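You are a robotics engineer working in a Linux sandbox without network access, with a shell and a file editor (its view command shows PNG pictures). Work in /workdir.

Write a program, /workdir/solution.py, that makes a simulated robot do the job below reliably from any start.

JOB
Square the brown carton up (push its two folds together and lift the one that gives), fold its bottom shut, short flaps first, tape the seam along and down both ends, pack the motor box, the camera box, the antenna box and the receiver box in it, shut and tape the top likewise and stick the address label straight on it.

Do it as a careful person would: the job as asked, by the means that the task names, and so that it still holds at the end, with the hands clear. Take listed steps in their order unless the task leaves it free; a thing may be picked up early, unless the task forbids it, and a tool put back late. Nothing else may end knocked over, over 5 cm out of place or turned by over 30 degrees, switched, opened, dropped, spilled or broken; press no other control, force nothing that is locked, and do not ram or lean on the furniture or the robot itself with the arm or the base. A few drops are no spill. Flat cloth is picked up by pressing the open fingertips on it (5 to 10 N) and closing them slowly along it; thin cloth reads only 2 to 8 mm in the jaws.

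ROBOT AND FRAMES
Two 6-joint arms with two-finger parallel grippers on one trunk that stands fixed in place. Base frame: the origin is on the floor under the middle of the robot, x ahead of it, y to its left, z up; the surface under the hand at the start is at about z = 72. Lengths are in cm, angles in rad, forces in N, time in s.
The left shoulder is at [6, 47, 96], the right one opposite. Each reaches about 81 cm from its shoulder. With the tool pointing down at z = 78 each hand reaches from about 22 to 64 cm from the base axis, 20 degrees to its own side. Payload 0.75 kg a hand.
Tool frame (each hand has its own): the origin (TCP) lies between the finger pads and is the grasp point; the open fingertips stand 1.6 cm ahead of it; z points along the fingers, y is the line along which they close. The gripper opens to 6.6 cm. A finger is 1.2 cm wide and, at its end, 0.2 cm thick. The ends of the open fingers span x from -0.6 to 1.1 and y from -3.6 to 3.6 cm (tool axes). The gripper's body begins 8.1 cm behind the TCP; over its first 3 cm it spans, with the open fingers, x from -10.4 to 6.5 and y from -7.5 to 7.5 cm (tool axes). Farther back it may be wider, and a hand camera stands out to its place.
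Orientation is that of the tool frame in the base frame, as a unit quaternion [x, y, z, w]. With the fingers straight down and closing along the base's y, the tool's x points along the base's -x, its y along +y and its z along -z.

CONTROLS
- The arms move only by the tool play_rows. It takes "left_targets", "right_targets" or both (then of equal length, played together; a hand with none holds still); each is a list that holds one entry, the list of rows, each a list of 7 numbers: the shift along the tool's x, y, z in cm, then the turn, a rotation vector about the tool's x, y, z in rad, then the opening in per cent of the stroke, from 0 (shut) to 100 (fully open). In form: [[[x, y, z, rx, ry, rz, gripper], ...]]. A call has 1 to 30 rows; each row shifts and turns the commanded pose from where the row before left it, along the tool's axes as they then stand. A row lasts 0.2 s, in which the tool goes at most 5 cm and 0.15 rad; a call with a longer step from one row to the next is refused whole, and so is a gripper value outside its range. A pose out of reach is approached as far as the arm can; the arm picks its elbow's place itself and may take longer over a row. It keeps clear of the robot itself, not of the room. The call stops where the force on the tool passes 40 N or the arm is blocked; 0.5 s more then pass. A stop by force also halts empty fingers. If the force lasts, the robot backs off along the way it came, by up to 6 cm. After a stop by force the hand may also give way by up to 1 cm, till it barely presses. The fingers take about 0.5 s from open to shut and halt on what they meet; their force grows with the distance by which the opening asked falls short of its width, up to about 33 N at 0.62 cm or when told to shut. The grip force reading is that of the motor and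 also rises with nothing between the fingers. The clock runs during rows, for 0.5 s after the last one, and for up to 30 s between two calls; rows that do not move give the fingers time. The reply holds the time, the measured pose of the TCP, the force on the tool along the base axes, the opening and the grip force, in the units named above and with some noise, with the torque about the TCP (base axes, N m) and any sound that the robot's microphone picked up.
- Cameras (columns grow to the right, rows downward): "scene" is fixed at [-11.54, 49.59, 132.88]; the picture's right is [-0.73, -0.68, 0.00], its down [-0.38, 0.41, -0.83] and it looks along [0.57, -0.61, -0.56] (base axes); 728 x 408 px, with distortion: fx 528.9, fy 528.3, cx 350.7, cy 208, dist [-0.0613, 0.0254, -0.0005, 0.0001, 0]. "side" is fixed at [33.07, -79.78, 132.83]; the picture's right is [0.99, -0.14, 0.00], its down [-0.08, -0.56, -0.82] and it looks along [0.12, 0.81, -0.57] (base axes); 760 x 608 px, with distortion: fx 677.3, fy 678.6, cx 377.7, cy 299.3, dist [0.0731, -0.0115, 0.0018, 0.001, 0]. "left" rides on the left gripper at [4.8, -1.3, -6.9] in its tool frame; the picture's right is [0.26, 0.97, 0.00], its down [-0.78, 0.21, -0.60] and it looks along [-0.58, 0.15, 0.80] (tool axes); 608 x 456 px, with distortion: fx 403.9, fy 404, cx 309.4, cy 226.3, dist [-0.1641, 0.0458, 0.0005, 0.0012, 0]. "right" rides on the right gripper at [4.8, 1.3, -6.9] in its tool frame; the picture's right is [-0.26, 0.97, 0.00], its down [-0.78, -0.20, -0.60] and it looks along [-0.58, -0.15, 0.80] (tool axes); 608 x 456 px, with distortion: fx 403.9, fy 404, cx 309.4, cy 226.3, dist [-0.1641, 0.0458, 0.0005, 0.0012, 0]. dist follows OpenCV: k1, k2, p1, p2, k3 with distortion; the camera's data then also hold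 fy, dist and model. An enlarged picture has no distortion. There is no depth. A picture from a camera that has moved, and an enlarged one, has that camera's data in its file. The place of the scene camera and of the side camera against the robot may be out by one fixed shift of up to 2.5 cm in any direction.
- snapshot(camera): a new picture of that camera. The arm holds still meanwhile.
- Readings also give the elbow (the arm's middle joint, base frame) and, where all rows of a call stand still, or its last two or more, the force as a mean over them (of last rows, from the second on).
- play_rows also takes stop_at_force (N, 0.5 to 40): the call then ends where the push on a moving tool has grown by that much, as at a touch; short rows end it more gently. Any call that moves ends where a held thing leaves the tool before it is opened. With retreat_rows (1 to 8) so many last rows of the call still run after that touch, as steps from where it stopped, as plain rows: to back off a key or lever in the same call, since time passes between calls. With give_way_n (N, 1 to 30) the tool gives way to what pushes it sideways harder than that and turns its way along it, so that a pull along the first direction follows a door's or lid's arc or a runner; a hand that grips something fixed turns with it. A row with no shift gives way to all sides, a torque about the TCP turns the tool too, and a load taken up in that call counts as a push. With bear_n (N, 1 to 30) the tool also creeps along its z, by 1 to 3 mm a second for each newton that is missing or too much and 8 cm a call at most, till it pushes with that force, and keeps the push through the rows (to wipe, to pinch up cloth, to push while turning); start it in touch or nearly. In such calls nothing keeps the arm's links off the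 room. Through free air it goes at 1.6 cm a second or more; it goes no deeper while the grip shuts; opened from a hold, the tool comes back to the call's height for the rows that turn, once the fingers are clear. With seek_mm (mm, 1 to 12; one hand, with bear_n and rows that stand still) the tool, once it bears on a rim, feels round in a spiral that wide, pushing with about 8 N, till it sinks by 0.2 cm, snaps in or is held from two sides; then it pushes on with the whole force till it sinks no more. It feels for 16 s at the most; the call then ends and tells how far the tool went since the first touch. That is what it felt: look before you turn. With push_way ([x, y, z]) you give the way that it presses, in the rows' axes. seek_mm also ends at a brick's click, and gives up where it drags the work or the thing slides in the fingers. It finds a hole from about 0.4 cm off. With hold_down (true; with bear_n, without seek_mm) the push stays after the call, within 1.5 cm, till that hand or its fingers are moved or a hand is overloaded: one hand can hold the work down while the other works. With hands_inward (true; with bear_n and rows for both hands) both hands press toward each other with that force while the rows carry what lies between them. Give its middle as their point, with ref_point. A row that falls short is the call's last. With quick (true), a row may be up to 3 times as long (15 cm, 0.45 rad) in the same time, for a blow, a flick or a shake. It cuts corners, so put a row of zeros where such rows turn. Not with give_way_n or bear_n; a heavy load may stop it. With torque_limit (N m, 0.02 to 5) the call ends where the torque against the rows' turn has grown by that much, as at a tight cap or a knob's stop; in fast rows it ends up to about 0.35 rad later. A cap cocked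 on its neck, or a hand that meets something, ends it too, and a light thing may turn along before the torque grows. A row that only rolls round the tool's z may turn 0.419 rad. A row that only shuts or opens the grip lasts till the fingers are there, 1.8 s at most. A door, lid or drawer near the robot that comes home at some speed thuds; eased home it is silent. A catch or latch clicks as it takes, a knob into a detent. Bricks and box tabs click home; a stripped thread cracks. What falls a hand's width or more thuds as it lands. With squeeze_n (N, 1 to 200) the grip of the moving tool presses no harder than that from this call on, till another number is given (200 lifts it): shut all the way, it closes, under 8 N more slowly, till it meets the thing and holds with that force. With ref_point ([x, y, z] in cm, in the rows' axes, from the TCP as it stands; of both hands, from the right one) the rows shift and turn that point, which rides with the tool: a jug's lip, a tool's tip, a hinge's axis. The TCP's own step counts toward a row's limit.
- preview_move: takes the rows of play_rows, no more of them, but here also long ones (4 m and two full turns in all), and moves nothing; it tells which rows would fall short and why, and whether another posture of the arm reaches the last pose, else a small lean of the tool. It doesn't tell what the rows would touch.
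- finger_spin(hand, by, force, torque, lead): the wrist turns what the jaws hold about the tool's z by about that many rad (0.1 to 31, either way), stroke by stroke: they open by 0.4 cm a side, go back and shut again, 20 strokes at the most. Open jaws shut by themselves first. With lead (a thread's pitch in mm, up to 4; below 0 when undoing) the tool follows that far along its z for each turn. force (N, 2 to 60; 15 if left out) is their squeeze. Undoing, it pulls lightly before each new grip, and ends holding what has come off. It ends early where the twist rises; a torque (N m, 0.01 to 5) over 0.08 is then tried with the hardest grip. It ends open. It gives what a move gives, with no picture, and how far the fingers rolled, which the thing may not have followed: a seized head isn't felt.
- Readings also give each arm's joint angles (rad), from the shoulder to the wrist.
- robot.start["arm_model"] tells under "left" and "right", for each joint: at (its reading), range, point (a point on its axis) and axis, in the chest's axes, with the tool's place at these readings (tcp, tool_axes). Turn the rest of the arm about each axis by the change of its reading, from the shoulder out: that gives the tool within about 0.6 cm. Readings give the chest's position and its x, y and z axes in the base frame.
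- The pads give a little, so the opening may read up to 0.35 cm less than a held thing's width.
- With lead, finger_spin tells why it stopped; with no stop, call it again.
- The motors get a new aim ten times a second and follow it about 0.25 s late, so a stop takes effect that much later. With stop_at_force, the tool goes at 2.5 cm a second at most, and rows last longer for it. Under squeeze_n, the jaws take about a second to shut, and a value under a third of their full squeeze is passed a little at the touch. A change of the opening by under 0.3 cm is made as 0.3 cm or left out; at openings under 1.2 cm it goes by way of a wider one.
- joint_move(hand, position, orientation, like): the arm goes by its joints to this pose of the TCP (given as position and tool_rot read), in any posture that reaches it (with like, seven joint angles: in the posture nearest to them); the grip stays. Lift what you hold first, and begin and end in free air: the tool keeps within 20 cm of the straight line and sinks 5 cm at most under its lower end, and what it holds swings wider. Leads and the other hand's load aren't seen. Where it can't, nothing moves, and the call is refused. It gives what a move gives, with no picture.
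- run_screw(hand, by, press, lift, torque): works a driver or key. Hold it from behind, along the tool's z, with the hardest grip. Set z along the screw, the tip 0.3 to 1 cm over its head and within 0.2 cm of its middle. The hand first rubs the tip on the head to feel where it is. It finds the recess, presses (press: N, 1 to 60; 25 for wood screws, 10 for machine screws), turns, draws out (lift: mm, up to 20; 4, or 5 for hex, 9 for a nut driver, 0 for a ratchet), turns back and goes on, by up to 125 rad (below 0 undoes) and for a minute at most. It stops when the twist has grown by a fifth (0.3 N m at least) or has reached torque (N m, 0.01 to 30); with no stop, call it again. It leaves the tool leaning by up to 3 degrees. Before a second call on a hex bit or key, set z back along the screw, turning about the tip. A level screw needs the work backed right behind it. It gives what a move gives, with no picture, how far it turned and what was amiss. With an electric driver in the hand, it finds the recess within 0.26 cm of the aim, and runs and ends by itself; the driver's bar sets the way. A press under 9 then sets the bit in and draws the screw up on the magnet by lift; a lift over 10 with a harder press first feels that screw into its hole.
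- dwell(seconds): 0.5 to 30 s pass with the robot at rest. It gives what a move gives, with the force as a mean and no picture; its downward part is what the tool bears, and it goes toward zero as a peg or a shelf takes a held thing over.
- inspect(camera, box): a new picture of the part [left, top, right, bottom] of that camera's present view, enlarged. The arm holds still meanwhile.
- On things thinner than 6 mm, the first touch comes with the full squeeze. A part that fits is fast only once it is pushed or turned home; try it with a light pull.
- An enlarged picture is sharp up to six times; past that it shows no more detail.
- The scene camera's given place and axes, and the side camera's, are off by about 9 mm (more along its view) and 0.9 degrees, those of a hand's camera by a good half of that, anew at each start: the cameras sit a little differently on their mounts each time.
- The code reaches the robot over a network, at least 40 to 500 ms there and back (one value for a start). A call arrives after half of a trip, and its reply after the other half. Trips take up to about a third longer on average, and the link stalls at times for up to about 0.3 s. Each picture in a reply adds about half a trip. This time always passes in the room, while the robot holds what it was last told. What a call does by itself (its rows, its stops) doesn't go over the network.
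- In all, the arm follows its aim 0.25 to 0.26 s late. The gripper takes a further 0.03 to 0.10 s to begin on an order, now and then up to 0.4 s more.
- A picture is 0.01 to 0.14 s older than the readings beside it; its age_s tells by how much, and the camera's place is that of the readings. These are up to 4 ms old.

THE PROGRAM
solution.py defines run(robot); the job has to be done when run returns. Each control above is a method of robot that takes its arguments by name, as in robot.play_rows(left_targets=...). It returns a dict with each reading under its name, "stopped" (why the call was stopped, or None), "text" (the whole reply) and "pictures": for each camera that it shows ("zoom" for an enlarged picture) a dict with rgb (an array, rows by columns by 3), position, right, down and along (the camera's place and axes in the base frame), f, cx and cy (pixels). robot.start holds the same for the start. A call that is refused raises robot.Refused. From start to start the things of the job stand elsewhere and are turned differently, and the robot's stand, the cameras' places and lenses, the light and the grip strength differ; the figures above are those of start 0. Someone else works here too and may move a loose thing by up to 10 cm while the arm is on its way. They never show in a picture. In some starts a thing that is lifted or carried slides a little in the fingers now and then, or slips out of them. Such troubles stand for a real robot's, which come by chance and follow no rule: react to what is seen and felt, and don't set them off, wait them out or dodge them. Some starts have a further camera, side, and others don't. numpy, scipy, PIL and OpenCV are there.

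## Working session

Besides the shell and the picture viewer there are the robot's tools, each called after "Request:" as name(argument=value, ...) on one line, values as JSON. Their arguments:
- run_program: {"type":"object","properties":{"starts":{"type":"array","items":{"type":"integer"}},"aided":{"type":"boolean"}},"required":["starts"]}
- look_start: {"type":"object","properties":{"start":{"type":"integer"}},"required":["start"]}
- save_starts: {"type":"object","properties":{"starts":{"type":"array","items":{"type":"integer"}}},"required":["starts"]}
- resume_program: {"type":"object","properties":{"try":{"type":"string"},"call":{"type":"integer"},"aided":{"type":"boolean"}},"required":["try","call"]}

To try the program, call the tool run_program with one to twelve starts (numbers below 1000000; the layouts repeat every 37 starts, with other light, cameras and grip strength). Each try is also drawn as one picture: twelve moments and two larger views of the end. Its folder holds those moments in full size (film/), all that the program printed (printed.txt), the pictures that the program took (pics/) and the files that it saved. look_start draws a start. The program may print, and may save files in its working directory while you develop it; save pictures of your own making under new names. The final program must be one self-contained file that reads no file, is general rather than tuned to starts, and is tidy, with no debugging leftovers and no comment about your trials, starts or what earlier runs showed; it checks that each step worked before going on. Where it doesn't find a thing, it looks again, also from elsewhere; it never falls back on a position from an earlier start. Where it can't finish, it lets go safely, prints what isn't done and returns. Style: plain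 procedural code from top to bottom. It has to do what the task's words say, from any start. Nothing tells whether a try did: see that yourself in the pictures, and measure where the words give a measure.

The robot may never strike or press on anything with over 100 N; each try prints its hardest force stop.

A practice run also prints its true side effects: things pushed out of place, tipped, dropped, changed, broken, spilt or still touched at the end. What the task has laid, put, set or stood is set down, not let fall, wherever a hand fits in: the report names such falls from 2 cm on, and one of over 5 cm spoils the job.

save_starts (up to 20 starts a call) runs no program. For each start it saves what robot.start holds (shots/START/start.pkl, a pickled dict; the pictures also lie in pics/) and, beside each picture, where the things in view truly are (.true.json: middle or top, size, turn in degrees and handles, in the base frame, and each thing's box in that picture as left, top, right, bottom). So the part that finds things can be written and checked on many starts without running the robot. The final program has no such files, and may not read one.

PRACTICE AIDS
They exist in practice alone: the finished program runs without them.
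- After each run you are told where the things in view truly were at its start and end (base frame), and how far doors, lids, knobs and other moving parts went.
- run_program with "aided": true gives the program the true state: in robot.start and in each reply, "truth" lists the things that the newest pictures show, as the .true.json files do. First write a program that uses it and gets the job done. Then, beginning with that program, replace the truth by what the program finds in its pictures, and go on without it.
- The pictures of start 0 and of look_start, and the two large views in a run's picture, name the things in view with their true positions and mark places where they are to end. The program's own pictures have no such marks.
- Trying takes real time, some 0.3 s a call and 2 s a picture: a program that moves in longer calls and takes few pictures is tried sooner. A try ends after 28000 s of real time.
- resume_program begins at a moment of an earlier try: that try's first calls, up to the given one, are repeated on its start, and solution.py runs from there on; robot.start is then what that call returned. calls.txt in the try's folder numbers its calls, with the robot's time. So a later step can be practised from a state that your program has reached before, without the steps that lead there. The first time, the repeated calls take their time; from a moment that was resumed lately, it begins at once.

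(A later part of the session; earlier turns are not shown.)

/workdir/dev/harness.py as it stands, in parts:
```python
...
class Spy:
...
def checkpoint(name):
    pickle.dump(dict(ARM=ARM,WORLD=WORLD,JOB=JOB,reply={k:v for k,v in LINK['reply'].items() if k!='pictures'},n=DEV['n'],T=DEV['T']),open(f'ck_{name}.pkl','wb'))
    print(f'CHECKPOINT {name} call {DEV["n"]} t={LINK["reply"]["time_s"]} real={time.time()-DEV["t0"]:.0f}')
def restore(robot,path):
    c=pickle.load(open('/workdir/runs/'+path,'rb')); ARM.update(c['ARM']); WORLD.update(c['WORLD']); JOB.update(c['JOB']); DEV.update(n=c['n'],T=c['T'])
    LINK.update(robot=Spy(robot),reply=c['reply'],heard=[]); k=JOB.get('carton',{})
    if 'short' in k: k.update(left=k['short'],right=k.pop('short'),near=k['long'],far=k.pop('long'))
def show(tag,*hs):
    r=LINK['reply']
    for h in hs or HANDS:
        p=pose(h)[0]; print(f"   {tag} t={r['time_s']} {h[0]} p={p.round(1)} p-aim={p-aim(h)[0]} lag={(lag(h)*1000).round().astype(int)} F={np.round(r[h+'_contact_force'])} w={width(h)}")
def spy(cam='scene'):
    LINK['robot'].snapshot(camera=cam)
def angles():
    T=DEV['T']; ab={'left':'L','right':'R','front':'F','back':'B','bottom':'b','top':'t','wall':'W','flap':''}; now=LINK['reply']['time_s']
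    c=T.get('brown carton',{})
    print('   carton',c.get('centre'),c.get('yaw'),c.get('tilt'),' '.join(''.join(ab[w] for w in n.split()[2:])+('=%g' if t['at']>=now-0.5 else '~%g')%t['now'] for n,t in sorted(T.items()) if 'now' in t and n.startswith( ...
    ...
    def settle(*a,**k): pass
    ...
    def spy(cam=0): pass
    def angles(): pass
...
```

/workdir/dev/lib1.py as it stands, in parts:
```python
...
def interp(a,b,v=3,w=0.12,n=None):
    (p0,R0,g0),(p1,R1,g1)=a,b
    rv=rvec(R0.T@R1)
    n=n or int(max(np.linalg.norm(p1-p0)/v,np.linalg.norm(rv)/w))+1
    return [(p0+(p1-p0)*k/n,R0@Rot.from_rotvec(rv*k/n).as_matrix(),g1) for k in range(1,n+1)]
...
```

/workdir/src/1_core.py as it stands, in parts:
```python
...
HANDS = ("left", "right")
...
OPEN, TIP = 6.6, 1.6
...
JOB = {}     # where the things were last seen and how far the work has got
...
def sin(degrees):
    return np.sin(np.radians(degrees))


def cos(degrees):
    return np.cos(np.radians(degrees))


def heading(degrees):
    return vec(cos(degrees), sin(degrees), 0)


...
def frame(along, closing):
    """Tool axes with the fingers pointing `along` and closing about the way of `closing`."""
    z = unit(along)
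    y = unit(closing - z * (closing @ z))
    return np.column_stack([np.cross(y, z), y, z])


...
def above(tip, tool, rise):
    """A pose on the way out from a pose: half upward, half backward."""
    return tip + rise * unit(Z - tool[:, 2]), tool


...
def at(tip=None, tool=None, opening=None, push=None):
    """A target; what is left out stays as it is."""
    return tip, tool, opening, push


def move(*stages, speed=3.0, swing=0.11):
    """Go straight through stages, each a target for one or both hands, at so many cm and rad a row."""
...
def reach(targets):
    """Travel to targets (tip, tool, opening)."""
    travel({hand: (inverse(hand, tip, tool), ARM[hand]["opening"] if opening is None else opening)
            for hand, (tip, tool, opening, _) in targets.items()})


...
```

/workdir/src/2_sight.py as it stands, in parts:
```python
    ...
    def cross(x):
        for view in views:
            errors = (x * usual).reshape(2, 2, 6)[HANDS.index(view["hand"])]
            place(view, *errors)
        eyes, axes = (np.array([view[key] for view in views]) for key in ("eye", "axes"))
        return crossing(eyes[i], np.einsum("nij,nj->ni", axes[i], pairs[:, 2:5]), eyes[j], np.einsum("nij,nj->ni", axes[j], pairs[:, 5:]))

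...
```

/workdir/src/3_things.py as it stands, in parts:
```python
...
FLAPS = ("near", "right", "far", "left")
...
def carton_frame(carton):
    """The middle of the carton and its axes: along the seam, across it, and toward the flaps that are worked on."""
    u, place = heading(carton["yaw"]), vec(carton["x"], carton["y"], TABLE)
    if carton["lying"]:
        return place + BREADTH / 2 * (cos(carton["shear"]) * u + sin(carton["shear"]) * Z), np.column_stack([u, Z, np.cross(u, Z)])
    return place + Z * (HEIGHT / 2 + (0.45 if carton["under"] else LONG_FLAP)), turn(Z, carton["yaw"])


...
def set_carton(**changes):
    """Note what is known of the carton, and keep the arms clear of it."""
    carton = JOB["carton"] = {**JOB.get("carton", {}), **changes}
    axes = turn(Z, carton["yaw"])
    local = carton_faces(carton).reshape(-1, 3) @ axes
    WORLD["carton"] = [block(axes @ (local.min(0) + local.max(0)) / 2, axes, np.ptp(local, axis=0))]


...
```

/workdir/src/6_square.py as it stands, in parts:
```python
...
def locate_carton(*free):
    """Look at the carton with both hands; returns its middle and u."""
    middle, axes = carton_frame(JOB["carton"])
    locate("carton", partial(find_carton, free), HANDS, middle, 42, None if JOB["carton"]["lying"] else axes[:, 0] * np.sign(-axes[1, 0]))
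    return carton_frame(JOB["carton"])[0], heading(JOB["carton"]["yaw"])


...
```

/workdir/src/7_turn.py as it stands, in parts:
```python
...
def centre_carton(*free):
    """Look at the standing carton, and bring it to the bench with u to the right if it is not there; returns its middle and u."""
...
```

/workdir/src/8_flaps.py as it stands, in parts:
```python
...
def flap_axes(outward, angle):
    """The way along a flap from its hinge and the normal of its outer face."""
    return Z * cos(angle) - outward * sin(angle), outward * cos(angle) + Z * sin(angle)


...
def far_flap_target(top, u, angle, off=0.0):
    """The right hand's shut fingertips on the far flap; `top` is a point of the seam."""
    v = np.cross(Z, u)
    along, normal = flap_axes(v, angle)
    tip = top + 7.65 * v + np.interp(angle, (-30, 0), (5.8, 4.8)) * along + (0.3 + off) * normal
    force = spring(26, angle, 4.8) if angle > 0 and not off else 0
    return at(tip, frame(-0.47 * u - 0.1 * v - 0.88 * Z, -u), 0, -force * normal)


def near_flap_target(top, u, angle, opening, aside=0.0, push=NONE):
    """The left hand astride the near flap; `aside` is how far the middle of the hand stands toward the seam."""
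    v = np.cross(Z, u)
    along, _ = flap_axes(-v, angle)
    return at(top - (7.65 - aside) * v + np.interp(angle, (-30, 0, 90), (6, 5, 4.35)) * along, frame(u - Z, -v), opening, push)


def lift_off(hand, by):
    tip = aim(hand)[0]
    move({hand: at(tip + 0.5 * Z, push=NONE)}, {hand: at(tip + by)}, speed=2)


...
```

```bash
cd /workdir && ls runs | tail -12 && cat runs/075*/printed.txt | tail -40 && ls dev && cat dev/e22.py | head -80
```

```text
064_start0
065_start0
066_start0
067_start0
068_start0
069_start0
070_start0
071_start0
072_start0
073_start0
074_start0
075_start0
     251.1 carton  x 38.9 y -9.0 yaw -89.4 N0 R0 F0 L0 err [-0.2  0.3  0.1] yaw 0.6 q=0.95 cpu 1.0
   pinch t=267.7 l p=[42.1  1.8 84.7] p-aim=[-0.15 -0.3  -0.49] lag=[ -3 -13  10  -6   2  -6] F=[ 11. -19.   1.] w=0.9
   pinch t=267.7 r p=[ 42.6 -19.8  85.1] p-aim=[ 0.12  0.25 -0.  ] lag=[ -3  -5   6   4   3 -14] F=[ 8. 10. -1.] w=0.84
   carton [31.7, -9.4, 84.7] -91.0 90 Bb=0 Bt=1.2 BW=90.1 Fb~0.1 Ft~0.6 Lb=172 Lt=0 LW=89.9 Rb=172 Rt=-0 RW=89.9
CHECKPOINT shorts call 158 t=273.5 real=98
     277.8 carton  x 39.1 y -9.0 yaw -90.3 N0 R95 F0 L95 err [-0.1  0.2  0.1] yaw 0.7 q=0.92 cpu 1.4
   carton [31.8, -9.3, 84.6] -91.0 90 Bb=0 Bt=1.3 BW=90.8 Fb=0.2 Ft=0.3 Lb=96.5 Lt~-0 LW=89.2 Rb=96.6 Rt~-0 RW=89.2
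   grip t=291.0 l p=[31.7 -7.1 95.1] p-aim=[ 0.18 -0.17 -0.09] lag=[-2 -5  5  7  9 -5] F=[ 3. -2.  4.] w=0.22
   grip t=291.0 r p=[48.9 -9.4 94.6] p-aim=[-0.05  0.16 -0.33] lag=[-1 -6 -2 -5  5 -6] F=[3. 2. 3.] w=0.0
   carton [28.3, -10.3, 84.5] -96.0 90 Bb=14.5 Bt=-0.6 BW=92.4 Fb=5.6 Ft~0.3 Lb=96.4 Lt~-0 LW=87.6 Rb=96.5 Rt=-0 RW=87.6
   far t=295.4 l p=[28.9 -8.1 94.9] p-aim=[-2.62 -1.16 -0.24] lag=[-47  -5   2  -3  -4 -15] F=[-4. -2.  6.] w=0.28
   far t=295.4 r p=[ 44.5 -11.8  89.7] p-aim=[ 2.52 -2.33 -0.72] lag=[ 56 -11   0  23  19   6] F=[ 7. -4.  8.] w=0.0
   carton [30.7, 0.8, 84.6] -137.0 90 Bb=4 Bt=-1.2 BW=92.6 Fb=90.5 Ft~0.3 Lb=96.3 Lt=-0 LW=87.4 Rb=96.5 Rt~-0 RW=87.4
   near t=302.9 l p=[38.4 -1.4 90. ] p-aim=[-0.76 -0.37 -0.38] lag=[-19  -4   6  37  -2 -48] F=[-0. -3. 10.] w=6.58
   near t=302.9 r p=[ 42.  -10.3  88.8] p-aim=[ 0.04 -0.76 -1.7 ] lag=[  2 -20 -14  30  10  -1] F=[2. 0. 4.] w=0.0
CHECKPOINT held call 173 t=305.5 real=134
END t 305.5 calls 173 real 134
b
ba.py
ba2.py
ba3.py
base.py
camfit.py
design.py
e1.py
e10.py
e11.py
e12.py
e13.py
e14.py
e15.py
e16.py
e17.py
e18.py
e19.py
e2.py
e20.py
e21.py
e22.py
e23.py
e24.py
e25.py
e26.py
e27.py
e28.py
e29.py
e3.py
e30.py
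e31.py
e32.py
e33.py
e34.py
e35.py
e36.py
e37.py
e4.py
e5.py
e6.py
e7.py
e8.py
e9.py
geo.py
harness.py
kp.py
lay.py
ld.py
lib0.py
lib1.py
m1.py
m2.py
m3.py
m4.py
m5.py
mk
mock.py
mont.py
plot.py
sc.py
sv.py
t1.py
t10.py
t11.py
t12.py
t2.py
t3.py
t4.py
t5.py
t6.py
t7.py
t8.py
t9.py
views.py
vw.py
def main(robot):
    restore(robot,'032_start18/ck_pinched.pkl')
    M,u,v=standing(); F0={h:np.zeros(3) for h in HANDS}
    M2=A(38,-11,M[2]); dy=-105-np.degrees(np.arctan2(u[1],u[0])); c0={h:pose(h) for h in HANDS}
    def carry(k,up): 
        Q=rot(Z,dy*k); return {h:(M+(M2-M)*k+Q@(c0[h][0]-M)+up*Z,Q@c0[h][1],None) for h in HANDS}
    both([carry(0,0)],F=F0); both([carry(0,1)]+[carry(k,1) for k in (.25,.5,.75,1)],v=1); look(); both([carry(1,0)],v=0.5,learn=True); settle(*HANDS); show('set'); look()
    M,u,v=standing()
    both([{h:(S['cmd'][h][0]-SIDE[h]*1.5*u+1*Z,None,80) for h in HANDS}]*2); both([{h:(S['cmd'][h][0]+12*Z-5*v,None,80) for h in HANDS}],v=1.5); look()
    M,u,v=standing(); top=M+5.55*Z
    az=np.radians(50); d=v*np.sin(az)+u*np.cos(az); yl=v*np.cos(az)-u*np.sin(az)
    RL=frame(d-Z,-yl); RR=frame(-u-Z,v)
    if RL[2,0]>0: RL=frame(d-Z,yl)
    def left(tip): return (tipgo(tip-3.3*yl,RL),RL,100)
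    def at(th,r=4.5,gap=0,up=0):
        out={}; F={}; x=np.radians(th)
        for h in HANDS:
            s=SIDE[h]; f=Z*np.cos(x)-s*v*np.sin(x); n=s*v*np.cos(x)+Z*np.sin(x)
            tip=top+s*7.65*v+r*f+(0.3+gap)*n+up*Z
            out[h]=left(tip) if s<0 else (tipgo(tip,RR),RR,0)
            F[h]=-n*0.26*np.radians(0.425*max(th,0)+5.4)/r*100*(th>-5)
        return out,F
    x=at(-15,gap=2,up=7)[0]; both([{h:(S['cmd'][h][0]+SIDE[h]*8*u,None,None) for h in HANDS}]); jmove({h:(x[h][0]+SIDE[h]*8*u,*x[h][1:]) for h in HANDS}); both([x],learn=True); both([at(-15,gap=1.5)[0]],learn=True); settle(*HANDS); show('pre'); look()
    last=-20
    for th in (45,90):
        P,F=zip(*[at(x) for x in np.arange(last+5,th+1,5.)]); follow(P,F); show('at%d'%th); look(); last=th
    checkpoint('longs')
    both([{'left':left(top-3*v+0.9*Z),'right':(S['cmd']['right'][0]+3*u,None,None)}],v=1); look()
    move({'left':[left(top+2.1*v+0.9*Z),left(top+2.1*v+0.2*Z)]},v=0.7,F={'left':-8*Z}); show('over'); look()
    shift('right',6*u+8*Z,F={'right':0*Z}); show('held'); look()
    checkpoint('held')
```

```bash
cd /workdir && python3 - <<'E'
s=open('src/8_flaps.py').read()
s=s.replace("np.interp(angle, (-30, 0), (5.8, 4.8)) * along","np.interp(angle, (0, 55, 90), (6, 6.3, 4.8)) * along")
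s=s.replace("np.interp(angle, (-30, 0, 90), (6, 5, 4.35)) * along","np.interp(angle, (0, 20, 55, 90), (5.5, 6, 6, 4.35)) * along")
open('src/8_flaps.py','w').write(s)
E
cat > dev/m6.py <<'E'
def main(robot):
    restore(robot,'075_start0/ck_shorts.pkl'); JOB['gun home']=JOB['gun']
    middle,u=centre_carton(*FLAPS); top=middle+5.5*Z
    v, near, far = np.cross(Z, u), JOB["carton"]["near"], min(JOB["carton"]["far"], 30) - 5
    left, right = top - 2 * u, top + 0.5 * u
    hold, start = near_flap_target(left, u, near, OPEN), far_flap_target(right, u, far, 1.5)
    reach({"left": at(*above(*hold[:2], 8), OPEN), "right": at(*above(start[0] + 2 * Z, start[1], 4), 0)})
    move({"left": hold, "right": start}, speed=1.5)
    settle(*HANDS, within=0.3)
    move(*[{"left": near_flap_target(left, u, min(near, 0) * k, OPEN * k)} for k in (0.8, 0.6, 0.4, 0.2, 0, 0)])
    spy(); angles(); show('grip'); checkpoint('grip')
    for a in range(0,90,15):
        targets = [far_flap_target(right, u, angle) for angle in (a+5,a+10,a+15)]
        move(*[{"right": target, "left": at(push=-(target[3] @ v) * v)} for target in targets])
        spy(); angles(); show('far%d'%(a+15))
E
dev/mk dev/m6.py && python3 dev/mock.py 0 075_start0/ck_shorts.pkl | tail -3
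```

```text
04:44:03
   far90 t=295.1 r p=[ 41.6 -10.   88.3] p-aim=[-0.13 -0.57 -2.11] lag=[  0 -29 -16  18  15   2] F=[ 1.  1. -7.] w=0.0
END t 295.1 calls 168 real 0
MOCK OK 10 calls 295.1 s
```

Request:
resume_program(try="075_start0", call=158, aided=true)

```text
start 0: the program ran to its end; ended at 298 s after 19 calls; force stops 0; side effects: ct carton back bottom is still touched; ct carton front bottom is still touched; ct motor is still touched; ct camera is still touched; ct antenna is still touched; ct receiver is still touched; picture: runs/076_start0/film.png
truly, at the start (base frame, cm): brown carton middle [44.3, -10.8, 72.2], turned -108.0 degrees; motor box middle [37.4, 23.9, 74.0], turned 157.0 degrees; brown carton inside top [40.1, -9.4, 79.8], turned -108.0 degrees; camera box middle [31.3, 6.9, 73.8], turned 117.0 degrees; antenna box middle [46.6, 22.0, 73.4], turned -79.0 degrees; receiver box middle [41.0, 9.2, 73.2], turned 88.0 degrees; address label middle [56.1, 13.2, 79.5], turned -66.0 degrees; label feeder middle [59.6, 14.8, 75.7], turned -66.0 degrees; brown carton left bottom flap middle [37.3, -4.9, 72.8], turned to 0.0 degrees (shut 90.0, open 0.0); brown carton back bottom flap middle [31.3, -22.4, 73.1], turned to 0.0 degrees (shut 90.0, open 0.0); brown carton front bottom flap middle [35.9, -8.1, 72.2], turned to 0.0 degrees (shut 90.0, open 0.0); brown carton back wall middle [39.8, -25.1, 73.1], turned to 178.0 degrees (shut 90.0, open 0.0); brown carton right bottom flap middle [30.6, -25.8, 72.4], turned to -0.0 degrees (shut 90.0, open 0.0); brown carton left wall middle [45.4, -7.5, 72.8], turned to 2.0 degrees (shut 90.0, open 0.0); brown carton right wall middle [38.7, -28.4, 72.4], turned to 2.0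 degrees (shut 90.0, open 0.0); brown carton back top flap middle [48.2, -27.8, 73.1], turned to 0.0 degrees (shut 90.0, open 0.0)
truly, at the end (base frame, cm): brown carton middle [28.2, -10.2, 84.5], turned -96.0 degrees; motor box middle [13.9, 4.6, 85.3], turned 89.0 degrees; brown carton inside top [35.8, -11.0, 89.0], turned -96.0 degrees; camera box middle [14.1, -5.1, 85.1], turned 178.0 degrees; antenna box middle [4.0, 4.7, 84.7], turned 179.0 degrees; receiver box middle [3.9, -4.9, 84.5], turned -1.0 degrees; address label middle [56.1, 13.2, 79.5], turned -66.0 degrees; brown carton back bottom flap middle [42.5, -12.4, 93.4], turned to 12.8 degrees (shut 90.0, open 0.0); brown carton front bottom flap middle [28.6, -10.2, 93.4], turned to 6.6 degrees (shut 90.0, open 0.0); brown carton back wall middle [43.4, -12.5, 84.6], turned to 92.4 degrees (shut 90.0, open 0.0); brown carton left bottom flap middle [36.5, -4.0, 88.8], turned to 96.4 degrees (shut 90.0, open 0.0); brown carton right bottom flap middle [35.1, -18.7, 88.8], turned to 96.5 degrees (shut 90.0, open 0.0); brown carton right wall middle [34.6, -22.5, 84.6], turned to 87.6 degrees (shut 90.0, open 0.0); brown carton left wall middle [37.1, -0.2, 84.6], turned to 87.6 degrees (shut 90.0, open 0.0); brown carton back top flap middle [43.5, -12.5, 75.8], turned to 1.1 degrees (shut 90.0, open 0.0); brown carton front top flap middle [29.1, -10.3, 75.7], turned to 12.2 degrees (shut 90.0, open 0.0)
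truly, parts that move: brown carton left bottom flap turns from 90 (shut) to 0 (open) degrees: 0 at the start, 0 to 172 on the way, 96.4 at the end; brown carton back bottom flap turns from 90 (shut) to 0 (open) degrees: 0 at the start, 0 to 14.4 on the way, 12.8 at the end; brown carton front bottom flap turns from 90 (shut) to 0 (open) degrees: 0 at the start, 0 to 7.6 on the way, 6.6 at the end; brown carton back wall turns from 90 (shut) to 0 (open) degrees: 178 at the start, 90.1 to 178 on the way, 92.4 at the end; brown carton right bottom flap turns from 90 (shut) to 0 (open) degrees: -0 at the start, -0 to 172 on the way, 96.5 at the end; brown carton left wall turns from 90 (shut) to 0 (open) degrees: 2 at the start, 2 to 89.9 on the way, 87.6 at the end; brown carton right wall turns from 90 (shut) to 0 (open) degrees: 2 at the start, 2 to 89.9 on the way, 87.6 at the end; brown carton back top flap turns from 90 (shut) to 0 (open) degrees: 0 at the start, -1.3 to 1.3 on the way, 1.1 at the end
 -9.2, 84.7] -91.0 90 Bb=0 Bt=1.3 BW=90.9 Fb=0.2 Ft=0.3 Lb=96.5 Lt~-0 LW=89.1 Rb=96.6 Rt~-0 RW=89.1
   grip t=289.6 l p=[31.7 -7.1 95.4] p-aim=[ 0.23 -0.04 -0.28] lag=[ 1 -8  5  7  3  3] F=[ 0. -0.  3.] w=0.22
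   grip t=289.6 r p=[49.2 -9.4 95.9] p-aim=[ 0.08  0.1  -0.11] lag=[-1 -5  5  1  1  0] F=[-9. -5. -1.] w=0.0
CHECKPOINT grip call 165 t=289.6 real=39
   carton [31.4, -9.5, 84.6] -92.0 87 Bb=8.1 Bt=1.3 BW=92.6 Fb=3.4 Ft=-0.2 Lb=96.5 Lt~-0 LW=87.4 Rb=96.6 Rt~-0 RW=87.4
   far15 t=290.9 l p=[31.  -7.4 95.4] p-aim=[-0.44 -0.36 -0.26] lag=[-11  -8   5   5   3  -1] F=[-3.  1.  3.] w=0.22
   far15 t=290.9 r p=[ 46.5 -10.2  95.6] p-aim=[ 0.96 -0.7  -0.54] lag=[ 19 -15   9   5   3  -2] F=[21.  9.  1.] w=0.0
   carton [30.8, -9.7, 84.6] -93.0 85 Bb=10.9 Bt=1.3 BW=92.6 Fb=6.4 Ft=1.5 Lb=96.5 Lt~-0 LW=87.4 Rb=96.6 Rt~-0 RW=87.4
   far30 t=292.3 l p=[30.4 -7.5 95.3] p-aim=[-1.09 -0.5  -0.38] lag=[-20  -8   3   3  -4  -3] F=[-7.  3.  2.] w=0.25
   far30 t=292.3 r p=[ 45.4 -10.6  95.3] p-aim=[ 1.44 -1.05 -0.33] lag=[ 29 -12  11   6   4  -1] F=[21.  8.  2.] w=0.0
   carton [29.8, -10.0, 84.6] -94.0 85 Bb=13.1 Bt=1.3 BW=92.6 Fb=7.4 Ft=3.3 Lb=96.5 Lt~-0 LW=87.4 Rb=96.6 Rt~-0 RW=87.4
   far45 t=293.6 l p=[29.6 -7.9 95.3] p-aim=[-1.92 -0.81 -0.4 ] lag=[-34  -8   3   2  -7  -4] F=[-9.  4.  3.] w=0.25
   far45 t=293.6 r p=[ 44.4 -10.9  94.6] p-aim=[ 1.84 -1.4  -0.21] lag=[39 -6  5  9 13  1] F=[22.  6.  3.] w=0.0
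   carton [29.1, -10.2, 84.5] -95.0 86 Bb=14.4 Bt=1.3 BW=92.6 Fb=7.6 Ft=6.2 Lb=96.5 Lt~-0 LW=87.4 Rb=96.6 Rt~-0 RW=87.4
   far60 t=295.0 l p=[29.1 -8.  95.2] p-aim=[-2.39 -0.96 -0.42] lag=[-41  -8   3   0 -11 -10] F=[-9.  4.  2.] w=0.25
   far60 t=295.0 r p=[ 44.1 -11.3  93.4] p-aim=[ 2.39 -1.79 -0.04] lag=[50 -8 15 15  7 -2] F=[19.  3.  4.] w=0.0
   carton [28.6, -10.2, 84.5] -95.0 88 Bb=13.5 Bt=1.3 BW=92.6 Fb=7.1 Ft=10 Lb=96.4 Lt~-0 LW=87.4 Rb=96.6 Rt~-0 RW=87.4
   far75 t=296.3 l p=[28.9 -8.1 95.2] p-aim=[-2.54 -1.01 -0.43] lag=[-44  -8   3   2 -11 -17] F=[-4. -2.  4.] w=0.28
   far75 t=296.3 r p=[ 44.1 -11.4  92.1] p-aim=[ 2.49 -1.89  0.23] lag=[51  0 11 19 12 -2] F=[13. -1.  9.] w=0.0
   carton [28.2, -10.2, 84.5] -96.0 89 Bb=12.8 Bt=1.1 BW=92.4 Fb=6.6 Ft=12.2 Lb=96.4 Lt~-0 LW=87.6 Rb=96.5 Rt~-0 RW=87.6
   far90 t=297.7 l p=[28.9 -8.2 95.3] p-aim=[-2.6  -1.11 -0.38] lag=[-46  -8   3   0  -7 -18] F=[-4. -1.  4.] w=0.31
   far90 t=297.7 r p=[ 44.3 -11.3  90.6] p-aim=[ 2.28 -1.79  0.18] lag=[46 -2 14 24  6  2] F=[ 6. -4.  7.] w=0.0
END t 297.7 calls 177 real 53
```

```bash
cd /workdir && grep -l "at45" runs/*/printed.txt; for r in $(grep -l "at45" runs/*/printed.txt); do echo $r; grep -A2 -E "pre|at45|at90|over|held" $r | cut -c1-220 | head -30; done; cat dev/sc.py | head -20
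```

```text
runs/029_start18/printed.txt
runs/031_start18/printed.txt
runs/032_start18/printed.txt
runs/033_start18/printed.txt
runs/029_start18/printed.txt
pre t=116.1 l p=[37.8  9.9 94.9] p-c=[-0.01 -0.06  0.01] lag=[-3  2 -2 -6  6 -1] F=[-3.  1. -1.] Fe=[ 2.2 -3.2 -1.9] w=0.0
pre t=116.1 r p=[ 37.8 -17.9  94.9] p-c=[ 0.08 -0.09  0.05] lag=[ 3  1  2  3 -1 -1] F=[11.  3. -5.] Fe=[-0.8 -1.3  0.6] w=0.0
at20 t=118.2 l p=[38.6  8.1 94.8] p-c=[ 0.83  0.73 -0.16] lag=[22 -2 -2 -1  0  4] F=[ 1.  4. -7.] Fe=[1.  3.2 1.3] w=0.0
at20 t=118.2 r p=[ 38.4 -15.9  95. ] p-c=[ 0.7  -0.71  0.06] lag=[22  1 -2 -6  0 11] F=[ 0. -6. -7.] Fe=[ 0.9 -3.7  2.5] w=0.0
--
at45 t=123.0 l p=[38.9  6.3 94.3] p-c=[1.06 0.82 0.11] lag=[26  1  0 -2 -2 -6] F=[-7. 12.  3.] Fe=[0.6 4.7 4. ] w=0.0
at45 t=123.0 r p=[ 38.8 -14.2  94.4] p-c=[ 1.04 -0.88  0.21] lag=[27  6 -2 -5  8  2] F=[ -9. -11.   2.] Fe=[ 3.5 -1.9  1.5] w=0.0
   carton [30.0, -3.9, 84.6] -90.0 90 Bb=0 Bt=0.8 BW=89.9 Fb=0.4 Ft=0.2 Lb=33.1 Lt=0 LW=90.1 Rb=31.9 Rt=-0.1 RW=90.1
   carton [29.4, -4.0, 84.6] -89.0 90 Bb=0 Bt=0.8 BW=90.8 Fb=0.4 Ft=0.2 Lb=13.9 Lt=0 LW=89.2 Rb=13.2 Rt=-0.1 RW=89.2
runs/031_start18/printed.txt
pre t=194.8 l p=[27.9 -3.3 96.9] p-c=[-0.04 -0.08  0.1 ] lag=[ -1   1  -1 -10   3   1] F=[-0.  0.  1.] Fe=[ 0.9 -2.4  1.8] w=0.0
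pre t=194.8 r p=[46.8 -5.  96.7] p-c=[-0.04 -0.11 -0.06] lag=[ 1  2 -5  0  0  0] F=[-4. -3. -2.] Fe=[-0.4 -0.6  0.4] w=0.0
   carton [29.3, -4.0, 84.6] -89.0 90 Bb=2.1 Bt=0.5 BW=91.8 Fb=0.8 Ft=1 Lb=63.6 Lt=0 LW=88.2 Rb=59 Rt=-0.1 RW=88.2
at15 t=197.4 l p=[28.6 -4.  96.9] p-c=[-2.28 -0.89  0.26] lag=[-40   7  -4 -12  -7  -9] F=[-15.  13.   3.] Fe=[-5.7  0.9  1. ] w=0.0
--
at45 t=201.2 l p=[29.5 -4.8 97. ] p-c=[-3.96 -1.77  1.64] lag=[-69  29  -1 -20 -17 -22] F=[-23.  22.  13.] Fe=[-13.4   7.8   6.9] w=0.0
at45 t=201.2 r p=[46.1 -8.5 96.9] p-c=[ 4.69 -3.48  1.55] lag=[97 18 17  8 21 17] F=[28.  3. 10.] Fe=[10.3 -5.9  6.7] w=0.0
   carton [29.8, -5.2, 84.6] -100.0 90 Bb=5.6 Bt=-0.1 BW=89.9 Fb=5 Ft=0.9 Lb=63.5 Lt=0 LW=90.1 Rb=59.3 Rt=-0.1 RW=90.1
  stopped: stopped in row 3 (left hand): the force on the tool passed its limit at 40 N (the readings are from after the stop); the commanded pose is now the measured one
runs/032_start18/printed.txt
pre t=119.2 l p=[40.6 13.4 95.3] p-c=[-0.05 -0.04 -0.05] lag=[ 0  1 -3 -3  4  1] F=[ 2. -2. -1.] Fe=[ 1.3 -1.3 -2. ] w=6.6
pre t=119.2 r p=[ 40.6 -21.3  95.5] p-c=[ 0.12 -0.06  0.13] lag=[ 1 -1  5  5 -5 -3] F=[3. 4. 2.] Fe=[-1.9 -1.6  3.4] w=6.6
   carton [30.0, -3.9, 84.6] -90.0 90 Bb=0 Bt=0.8 BW=89.7 Fb=0.4 Ft=0.2 Lb=0 Lt=0 LW=90.3 Rb=-0 Rt=-0.1 RW=90.3
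at45 t=123.1 l p=[40.7  7.9 94.4] p-c=[ 0.1   0.48 -0.51] lag=[ 10  -6  -3 -11  -9  -2] F=[-7. 16.  2.] Fe=[-1.6  3.7 -4.3] w=6.47
at45 t=123.1 r p=[ 40.8 -15.7  94.5] p-c=[ 0.26 -0.43 -0.4 ] lag=[10 -6 -4  1  1 -7] F=[ -7. -13.   2.] Fe=[ 2.4  0.2 -4.3] w=6.49
   carton [30.3, -3.9, 84.6] -90.0 90 Bb=0 Bt=0.8 BW=90.1 Fb=0.4 Ft=0.2 Lb=45 Lt=0 LW=89.9 Rb=44.7 Rt=-0.1 RW=89.9
at95 t=126.4 l p=[40.7  6.2 90.1] p-c=[ 0.08  0.51 -1.1 ] lag=[ 10 -17  -2 -13  -8  -6] F=[ 3. -2.  8.] Fe=[-0.2  2.1 -6.2] w=6.57
runs/033_start18/printed.txt
pre t=163.3 l p=[22.3 -9.  95.1] p-c=[-0.11  0.01 -0.09] lag=[-1  0 -2 -3  2  3] F=[ 1. -8.  3.] Fe=[ 0.1 -0.9 -1.2] w=6.6
pre t=163.3 r p=[ 45.9 -13.9  95.3] p-c=[-0.08  0.    0.1 ] lag=[ 1  1  1 -2 -8  1] F=[-4. -1. -3.] Fe=[-3.6 -3.2  3.6] w=0.0
   carton [28.5, -8.2, 84.6] -104.0 90 Bb=1 Bt=0.1 BW=92.6 Fb=0 Ft=0.9 Lb=101 Lt=0 LW=87.4 Rb=97.7 Rt=-0.1 RW=87.4
at45 t=167.6 l p=[ 26.6 -10.8  94.5] p-c=[-1.51 -0.47 -0.16] lag=[-25   0  -3  -9   0   7] F=[-10.  17.   4.] Fe=[-3.1  0.7  0.5] w=6.5
at45 t=167.6 r p=[ 41.9 -13.9  94.8] p-c=[ 1.57 -1.33  0.09] lag=[36  0  4 12 13  5] F=[19.  3.  1.] Fe=[ 5.4 -1.5 -2.1] w=0.0
   carton [29.0, -8.5, 84.6] -115.0 90 Bb=30.7 Bt=0.1 BW=87.6 Fb=21.9 Ft=-1.3 Lb=100.9 Lt=0 LW=92.4 Rb=97.4 Rt=-0.1 RW=92.4
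at90 t=170.7 l p=[ 28.1 -11.7  93.4] p-c=[-1.47 -1.01  1.79] lag=[-29  21   7  20   7  23] F=[-5.  2. 20.] Fe=[-3.6  1.  13.8] w=6.54
at90 t=170.7 r p=[ 39.7 -12.7  91.7] p-c=[ 0.85 -0.49  0.16] lag=[16  0  4 -3  9 11] F=[ 6. -0.  8.] Fe=[ 4.6  1.6 -1.7] w=0.0
   carton [29.7, -8.9, 84.6] -115.0 90 Bb=84.1 Bt=0.1 BW=87.7 Fb=47.3 Ft=-7.2 Lb=100.9 Lt=0 LW=92.3 Rb=97.4 Rt=-0.1 RW=92.3
CHECKPOINT longs 172.5
--
over t=177.4 l p=[ 33.2 -12.8  91.7] p-c=[-1.56 -0.87  0.26] lag=[-28   1   5   6  -1  21] F=[-4.  1. 15.] Fe=[-3.1  0.2  5.5] w=6.6
over t=177.4 r p=[ 38.2 -15.1  91.9] p-c=[0.08 0.04 0.29] lag=[ 0  5  4  8 -2  1] F=[1. 0. 3.] Fe=[-2.5 -2.5  1.1] w=0.0
   carton [32.7, -9.7, 84.6] -115.0 91 Bb=75.8 Bt=0.1 BW=92.6 Fb=90.6 Ft=-5.3 Lb=100.9 Lt=0 LW=87.4 Rb=97.4 Rt=-0.1 RW=87.4
held t=179.6 l p=[ 33.2 -12.8  91.8] p-c=[-1.55 -0.83  0.27] lag=[-28   0   8   6  -7  22] F=[-2. -2. 11.] Fe=[-5.   4.   6.7] w=6.6
held t=179.6 r p=[ 36.7 -21.1  99.8] p-c=[-0.04 -0.1   0.18] lag=[ 2  7 -3  1  0  3] F=[-0.  1. -6.] Fe=[-1.2 -1.4  1.2] w=0.0
   carton [32.7, -9.7, 84.6] -115.0 91 Bb=47 Bt=0.1 BW=92.6 Fb=90.6 Ft=-5.3 Lb=100.9 Lt=0 LW=87.4 Rb=97.4 Rt=-0.1 RW=87.4
CHECKPOINT held 181.4
#!/usr/bin/env python3
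"sc.py RUN [first [count]] : the run's spy pictures, cropped"
import sys,glob,cv2,numpy as np,os
fs=sorted(glob.glob(glob.glob('/workdir/runs/'+sys.argv[1]+'*')[0]+'/pics/*_s*.png'),key=lambda f:int(os.path.basename(f).split('_')[0])); a=[int(x) for x in sys.argv[2:]]+[0,6][len(sys.argv)-2:]
ims=[]
for f in fs[a[0]:][:a[1]]:
    im=cv2.imread(f); im=im[20:380,170:590] if 'scene' in f else cv2.resize(im[60:600,60:690],(420,360)); im=(255*(im/255.)**0.75).astype('u1'); cv2.putText(im,os.path.basename(f)[:-4],(4,14),0,0.5,(0,255,255),1); ims.append(im)
n=min(len(ims),3 if len(ims)!=4 else 2); ims+=[ims[0]*0]*(-len(ims)%n)
cv2.imwrite('/workdir/v/a.jpg',np.vstack([np.hstack(ims[i:i+n]) for i in range(0,len(ims),n)]),[cv2.IMWRITE_JPEG_QUALITY,88])
```

```bash
cd /workdir && ls runs/076_start0 runs/076_start0/pics | head -50; python3 dev/sc.py 076_start0
```

```text
runs/076_start0:
calls.txt
ck_grip.pkl
film
film.png
pics
printed.txt
solution.py
view_0160.pkl
view_0161.pkl

runs/076_start0/pics:
200_left.json
200_left.png
201_right.json
201_right.png
206_scene.json
206_scene.png
208_scene.json
208_scene.png
210_scene.json
210_scene.png
212_scene.json
212_scene.png
214_scene.json
214_scene.png
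216_scene.json
216_scene.png
218_scene.json
218_scene.png
```

View /workdir/v/a.jpg

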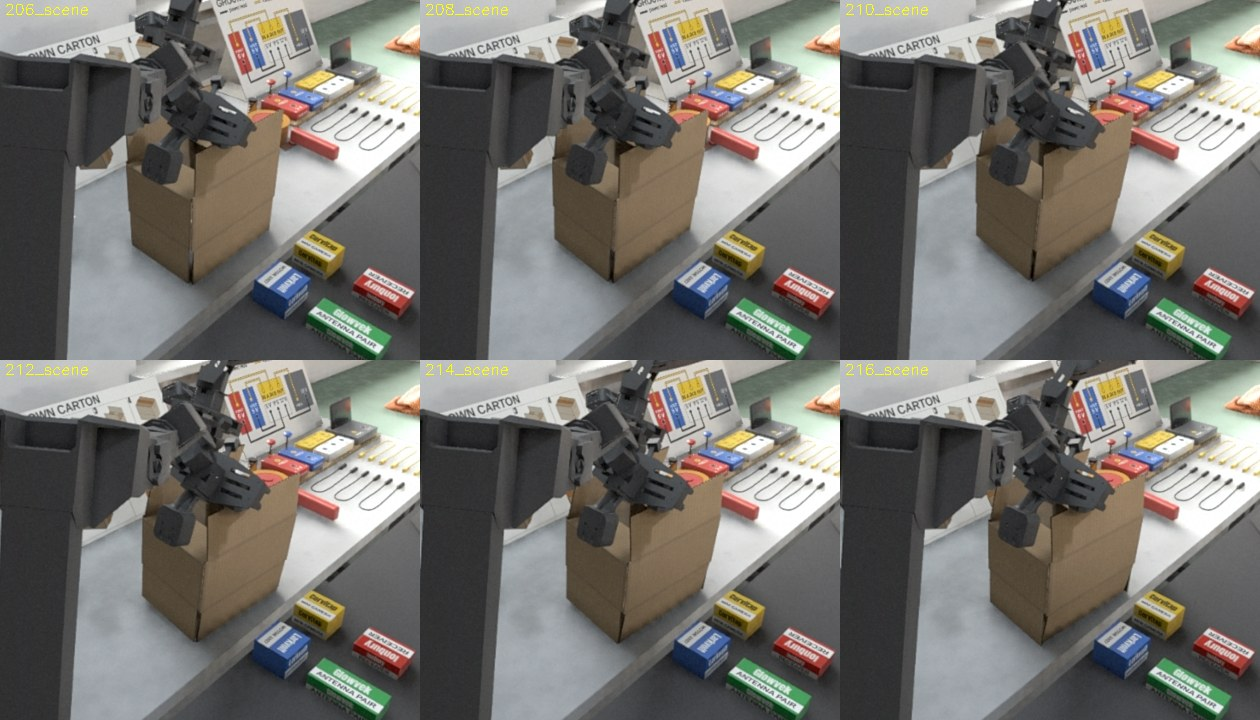

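```bash
cd /workdir && cat dev/e23.py | cut -c1-260; for r in 034 035; do echo == $r; cut -c1-200 runs/${r}_*/printed.txt | head -40; done
```

```text
def main(robot):
    restore(robot,'033_start18/ck_held.pkl')
    M,u,v=standing(); F0={h:np.zeros(3) for h in HANDS}
    shift('right',8*u+5*Z); go('left',pose('left')[0]+3*Z,F=F0,v=1); shift('left',8*Z-4*v); look()
    M,u,v=standing(); top=M+5.75*Z; t=np.radians(26); R=frame(v*np.cos(t)-Z*np.sin(t),u)
    if R[2,0]<0: R=frame(R[:,2],-u)
    at=lambda a,z:(tipgo(top+2*u+a*v+(z+0.35)*Z,R),R,0)
    jmove({'left':at(4,9)},learn=True); settle('left'); snap('left')
    move({'left':[at(4,5),at(3.3,2.5)]},v=1); show('half','left'); look()
    move({'left':[at(2.7,0)]},v=0.7,F={'left':-8*Z}); show('down','left'); look(); snap('left')
    checkpoint('rail')
    gu=rot(Z,5)@A(1,0,0); gv=np.cross(Z,gu); c=A(43.9,-42.8,0)
    R=frame(-Z,gv); H=c-9.4*gu-1.6*gv
    jmove({'right':(H+90*Z,R,60)}); go('right',H+77*Z,R,60,learn=True); settle('right'); go('right',H+74.9*Z,R,60,learn=True); settle('right')
    hold('right',0,5)
    piv=H+24.8*gu+72.5*Z; d=H+74.9*Z-piv
    move({'right':[(piv+rot(gv,a)@d,None,None) for a in np.linspace(0,80,9)[1:]]},v=1.5); shift('right',5*Z,v=1)
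    go('right',[40,-40,108],frame(-Z,(0,1,0)),v=2); R=frame(-Z,(0,1,0))
    go('right',None,rot(A(0,1,0),-18)@R,w=0.06); go('right',None,R,w=0.06); look(); gun(); show('hang')
    checkpoint('hang')
== 034
   carton [33.2, -9.8, 84.6] -114.0 90 Bb=46.9 Bt=0.1 BW=92.6 Fb=52.3 Ft=-1.1 Lb=100.8 Lt=0 LW=87.4 Rb=97.4 Rt=-0.1 RW=87.4
half t=199.2 l p=[ 41.  -15.7  95.2] p-c=[0.03 0.08 1.32] lag=[  3  31 -21   0  12   3] F=[  9. -28.   0.] Fe=[ 2.3 -3.6 -0.6] w=0.0
   carton [33.3, -9.9, 84.6] -114.0 90 Bb=54.8 Bt=6.9 BW=92.6 Fb=52.5 Ft=-1.1 Lb=100.8 Lt=0 LW=87.4 Rb=97.4 Rt=-0.1 RW=87.4
down t=201.3 l p=[ 40.  -15.4  91.8] p-c=[-0.36  0.16  0.4 ] lag=[  1  32 -39 -21  16 -12] F=[ 2. -5. 10.] Fe=[ 2.6 -4.7 -5.1] w=0.0
   carton [33.2, -9.9, 84.6] -114.0 90 Bb=83.4 Bt=6.1 BW=92.5 Fb=82.7 Ft=2.3 Lb=100.8 Lt=0 LW=87.5 Rb=97.3 Rt=-0.1 RW=87.5
CHECKPOINT rail 203.6
   carton [33.2, -9.9, 84.6] -114.0 90 Bb=85.3 Bt=6 BW=92.5 Fb=84.2 Ft=2.3 Lb=100.7 Lt=0 LW=87.5 Rb=97.2 Rt=-0.1 RW=87.5
  gun  [40.6, -39.4, 96.3] -82.0 90 [[40.5, -40.9, 105.7]] [80.8, 111.8]
hang t=231.0 l p=[ 40.4 -15.2  91.5] p-c=[-0.04  0.36  0.11] lag=[  6  25 -30 -32  10 -11] F=[-1.  4.  6.] Fe=[ 1.5 -1.7 -6.4] w=0.0
hang t=231.0 r p=[ 39.8 -40.9 107.7] p-c=[-0.15 -0.85 -0.26] lag=[ 10  10 -20  23   9 -24] F=[-11.  -1. -12.] Fe=[ 2.6 -1.8 -4.6] w=2.18
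CHECKPOINT hang 232.8
== 035
settled t=234.9 r p=[ 40.  -40.  108.1] p-c=[0.03 0.   0.07] lag=[ 0  3 -1  0  4  1] F=[15.  2.  3.] Fe=[1.5 0.3 0.7] w=2.18
above t=244.7 r p=[ 40.6 -10.8 117.2] p-c=[0.02 0.06 0.21] lag=[-1 -3 11  1 -4  1] F=[  1.  -1. -11.] Fe=[-1.  -0.9 -0.3] w=2.18
   carton [33.2, -9.9, 84.6] -114.0 90 Bb=85.6 Bt=6 BW=92.5 Fb=84.4 Ft=2.2 Lb=100.7 Lt=0 LW=87.5 Rb=97.2 Rt=-0.1 RW=87.5
  gun  [43.9, -5.2, 107.8] 66.0 90 [[41.5, -10.4, 115.4]] [91.3, 124.3]
CHECKPOINT above 246.4
down t=247.7 r p=[ 41.  -10.5 116.2] p-c=[0.2  0.04 0.07] lag=[ 3 -5  9 -3  0  0] F=[-3. -3. -2.] Fe=[ 0.4 -0.1  2.7] w=2.18
   carton [33.2, -9.9, 84.6] -114.0 90 Bb=85.8 Bt=6 BW=92.5 Fb=84.5 Ft=2.2 Lb=100.7 Lt=0 LW=87.5 Rb=97.2 Rt=-0.1 RW=87.5
  gun  [44.1, -4.9, 106.6] 66.0 90 [[41.9, -10.0, 114.3]] [90.1, 123.2]
roll t=249.4 r p=[ 40.7 -11.  116.4] p-c=[ 0.16  0.12 -0.03] lag=[ 2 -3  1 -3  7  2] F=[-13. -13. -15.] Fe=[2.5 2.4 2.1] w=2.18
   carton [33.2, -9.9, 84.6] -114.0 90 Bb=86.5 Bt=6 BW=92.5 Fb=85.1 Ft=2.2 Lb=100.7 Lt=0 LW=87.5 Rb=97.2 Rt=-0.1 RW=87.5
  gun  [43.7, -5.7, 106.6] 66.0 90 [[41.6, -10.6, 114.5]] [90.0, 123.2]
roll t=250.9 r p=[ 40.6 -11.1 116.6] p-c=[ 0.12  0.12 -0.05] lag=[ 1 -4  3 -2  4 -1] F=[-13. -11. -15.] Fe=[1.6 1.6 1.1] w=2.18
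   carton [33.2, -9.9, 84.6] -114.0 90 Bb=86.9 Bt=6 BW=92.5 Fb=85.5 Ft=2.2 Lb=100.7 Lt=0 LW=87.5 Rb=97.2 Rt=-0.1 RW=87.5
  gun  [43.5, -6.2, 106.6] 66.0 90 [[41.4, -10.8, 114.7]] [90.0, 123.2]
CHECKPOINT rolled 252.7
left off t=256.6 r p=[ 40.6 -11.1 116.4] p-c=[ 0.16  0.13 -0.27] lag=[  0 -10   7   1  -1  -1] F=[3. 3. 3.] Fe=[ 0.4  0.4 -1.4] w=2.18
   carton [33.2, -9.9, 84.6] -114.0 90 Bb=87.8 Bt=6 BW=92.5 Fb=87.5 Ft=2.2 Lb=100.7 Lt=0 LW=87.5 Rb=97.2 Rt=-0.1 RW=87.5
  gun  [43.5, -6.3, 106.4] 66.0 90 [[41.5, -10.8, 114.5]] [89.8, 122.9]
roll t=259.8 r p=[ 38.1 -16.6 117. ] p-c=[ 0.08  0.09 -0.34] lag=[ 0 -3 -8 -1  6  2] F=[14. 12. 12.] Fe=[ 2.   2.  -1.3] w=2.18
    heard: rip, rip
   carton [33.2, -9.9, 84.6] -114.0 90 Bb=87.8 Bt=6 BW=92.5 Fb=87.5 Ft=2.2 Lb=100.7 Lt=0 LW=87.5 Rb=97.2 Rt=-0.1 RW=87.5
  gun  [40.2, -13.4, 106.2] 67.0 90 [[38.8, -16.7, 115.0]] [89.9, 122.5]
roll t=263.5 r p=[ 34.9 -24.1 117.1] p-c=[ 0.13 -0.06 -0.29] lag=[ 4 -7 -1 -1 -3  2] F=[12.  8. 10.] Fe=[-0.4 -0.9  0.7] w=2.18
    heard: rip
   carton [33.2, -9.9, 84.6] -114.0 90 Bb=87.8 Bt=6 BW=92.5 Fb=87.5 Ft=2.2 Lb=100.7 Lt=0 LW=87.5 Rb=97.2 Rt=-0.1 RW=87.5
  gun  [37.0, -20.9, 106.2] 67.0 90 [[35.6, -24.1, 115.0]] [89.9, 122.5]
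CHECKPOINT end 265.3
```

```bash
cd /workdir && cat > dev/m6.py <<'E'
def crease(angle): return np.interp(angle,(-5,10,90),(0,22,33))
def lever(angle): return np.interp(angle,(0,55,90),(5.8,5.9,4.6))
def far_t(top,u,angle,off=0.0):
    v=np.cross(Z,u); along,normal=flap_axes(v,angle); t=np.interp(angle,(40,90),(26,12))
    return at(top+7.65*v+lever(angle)*along+(0.3+off)*normal, frame(-u*sin(t)-0.1*v-Z*cos(t),-u),0,-crease(angle)/lever(angle)*normal*(not off))
def main(robot):
    restore(robot,'076_start0/ck_grip.pkl'); JOB['gun home']=JOB['gun']
    middle=carton_frame(JOB['carton'])[0]; u=heading(JOB['carton']['yaw']); top=middle+5.5*Z; v=np.cross(Z,u)
    left, right = top - 2 * u, top + 0.5 * u
    for a in range(-5,85,19):
        targets = [far_t(right, u, angle) for angle in np.linspace(a,a+19,5)[1:]]
        move(*[{"right": target, "left": at(push=-(target[3] @ v) * v)} for target in targets])
        spy(); angles(); show('far%d'%(a+19))
    move({"right":at(push=-14*Z)},*[{"left": near_flap_target(left, u, 0, OPEN * k, k)} for k in (0.3, 0.6, 1)]); spy(); angles(); show('open')
    left=top-4*u
    move({"left": near_flap_target(left, u, -5, OPEN, 2.5)}, speed=2); checkpoint('far')
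    for a in range(-5,85,19):
        st=[]
        for angle in np.linspace(a,a+19,5)[1:]:
            f=-crease(angle)/lever(angle)*flap_axes(-v,angle)[1]
            st.append({"left": near_flap_target(left, u, angle, OPEN, 3.1 + 0.2 * sin(angle), f),"right":at(push=-14*Z-0.8*(f@v)*v)})
        move(*st); spy(); angles(); show('near%d'%(a+19))
    move({"left":at(push=-15*Z)}); spy(); angles(); show('down')
    lift_off("right", 8 * Z + 5 * u); spy(); angles(); show('held','left')
    lift_off("left", 8 * Z); spy(); angles()
    set_carton(near=50,far=50); checkpoint('creased')
    locate_carton(*FLAPS)
E
dev/mk dev/m6.py && python3 dev/mock.py 0 076_start0/ck_grip.pkl | tail -2
```

```text
04:50:23
END t 317.6 calls 181 real 0
MOCK OK 16 calls 317.6 s
```

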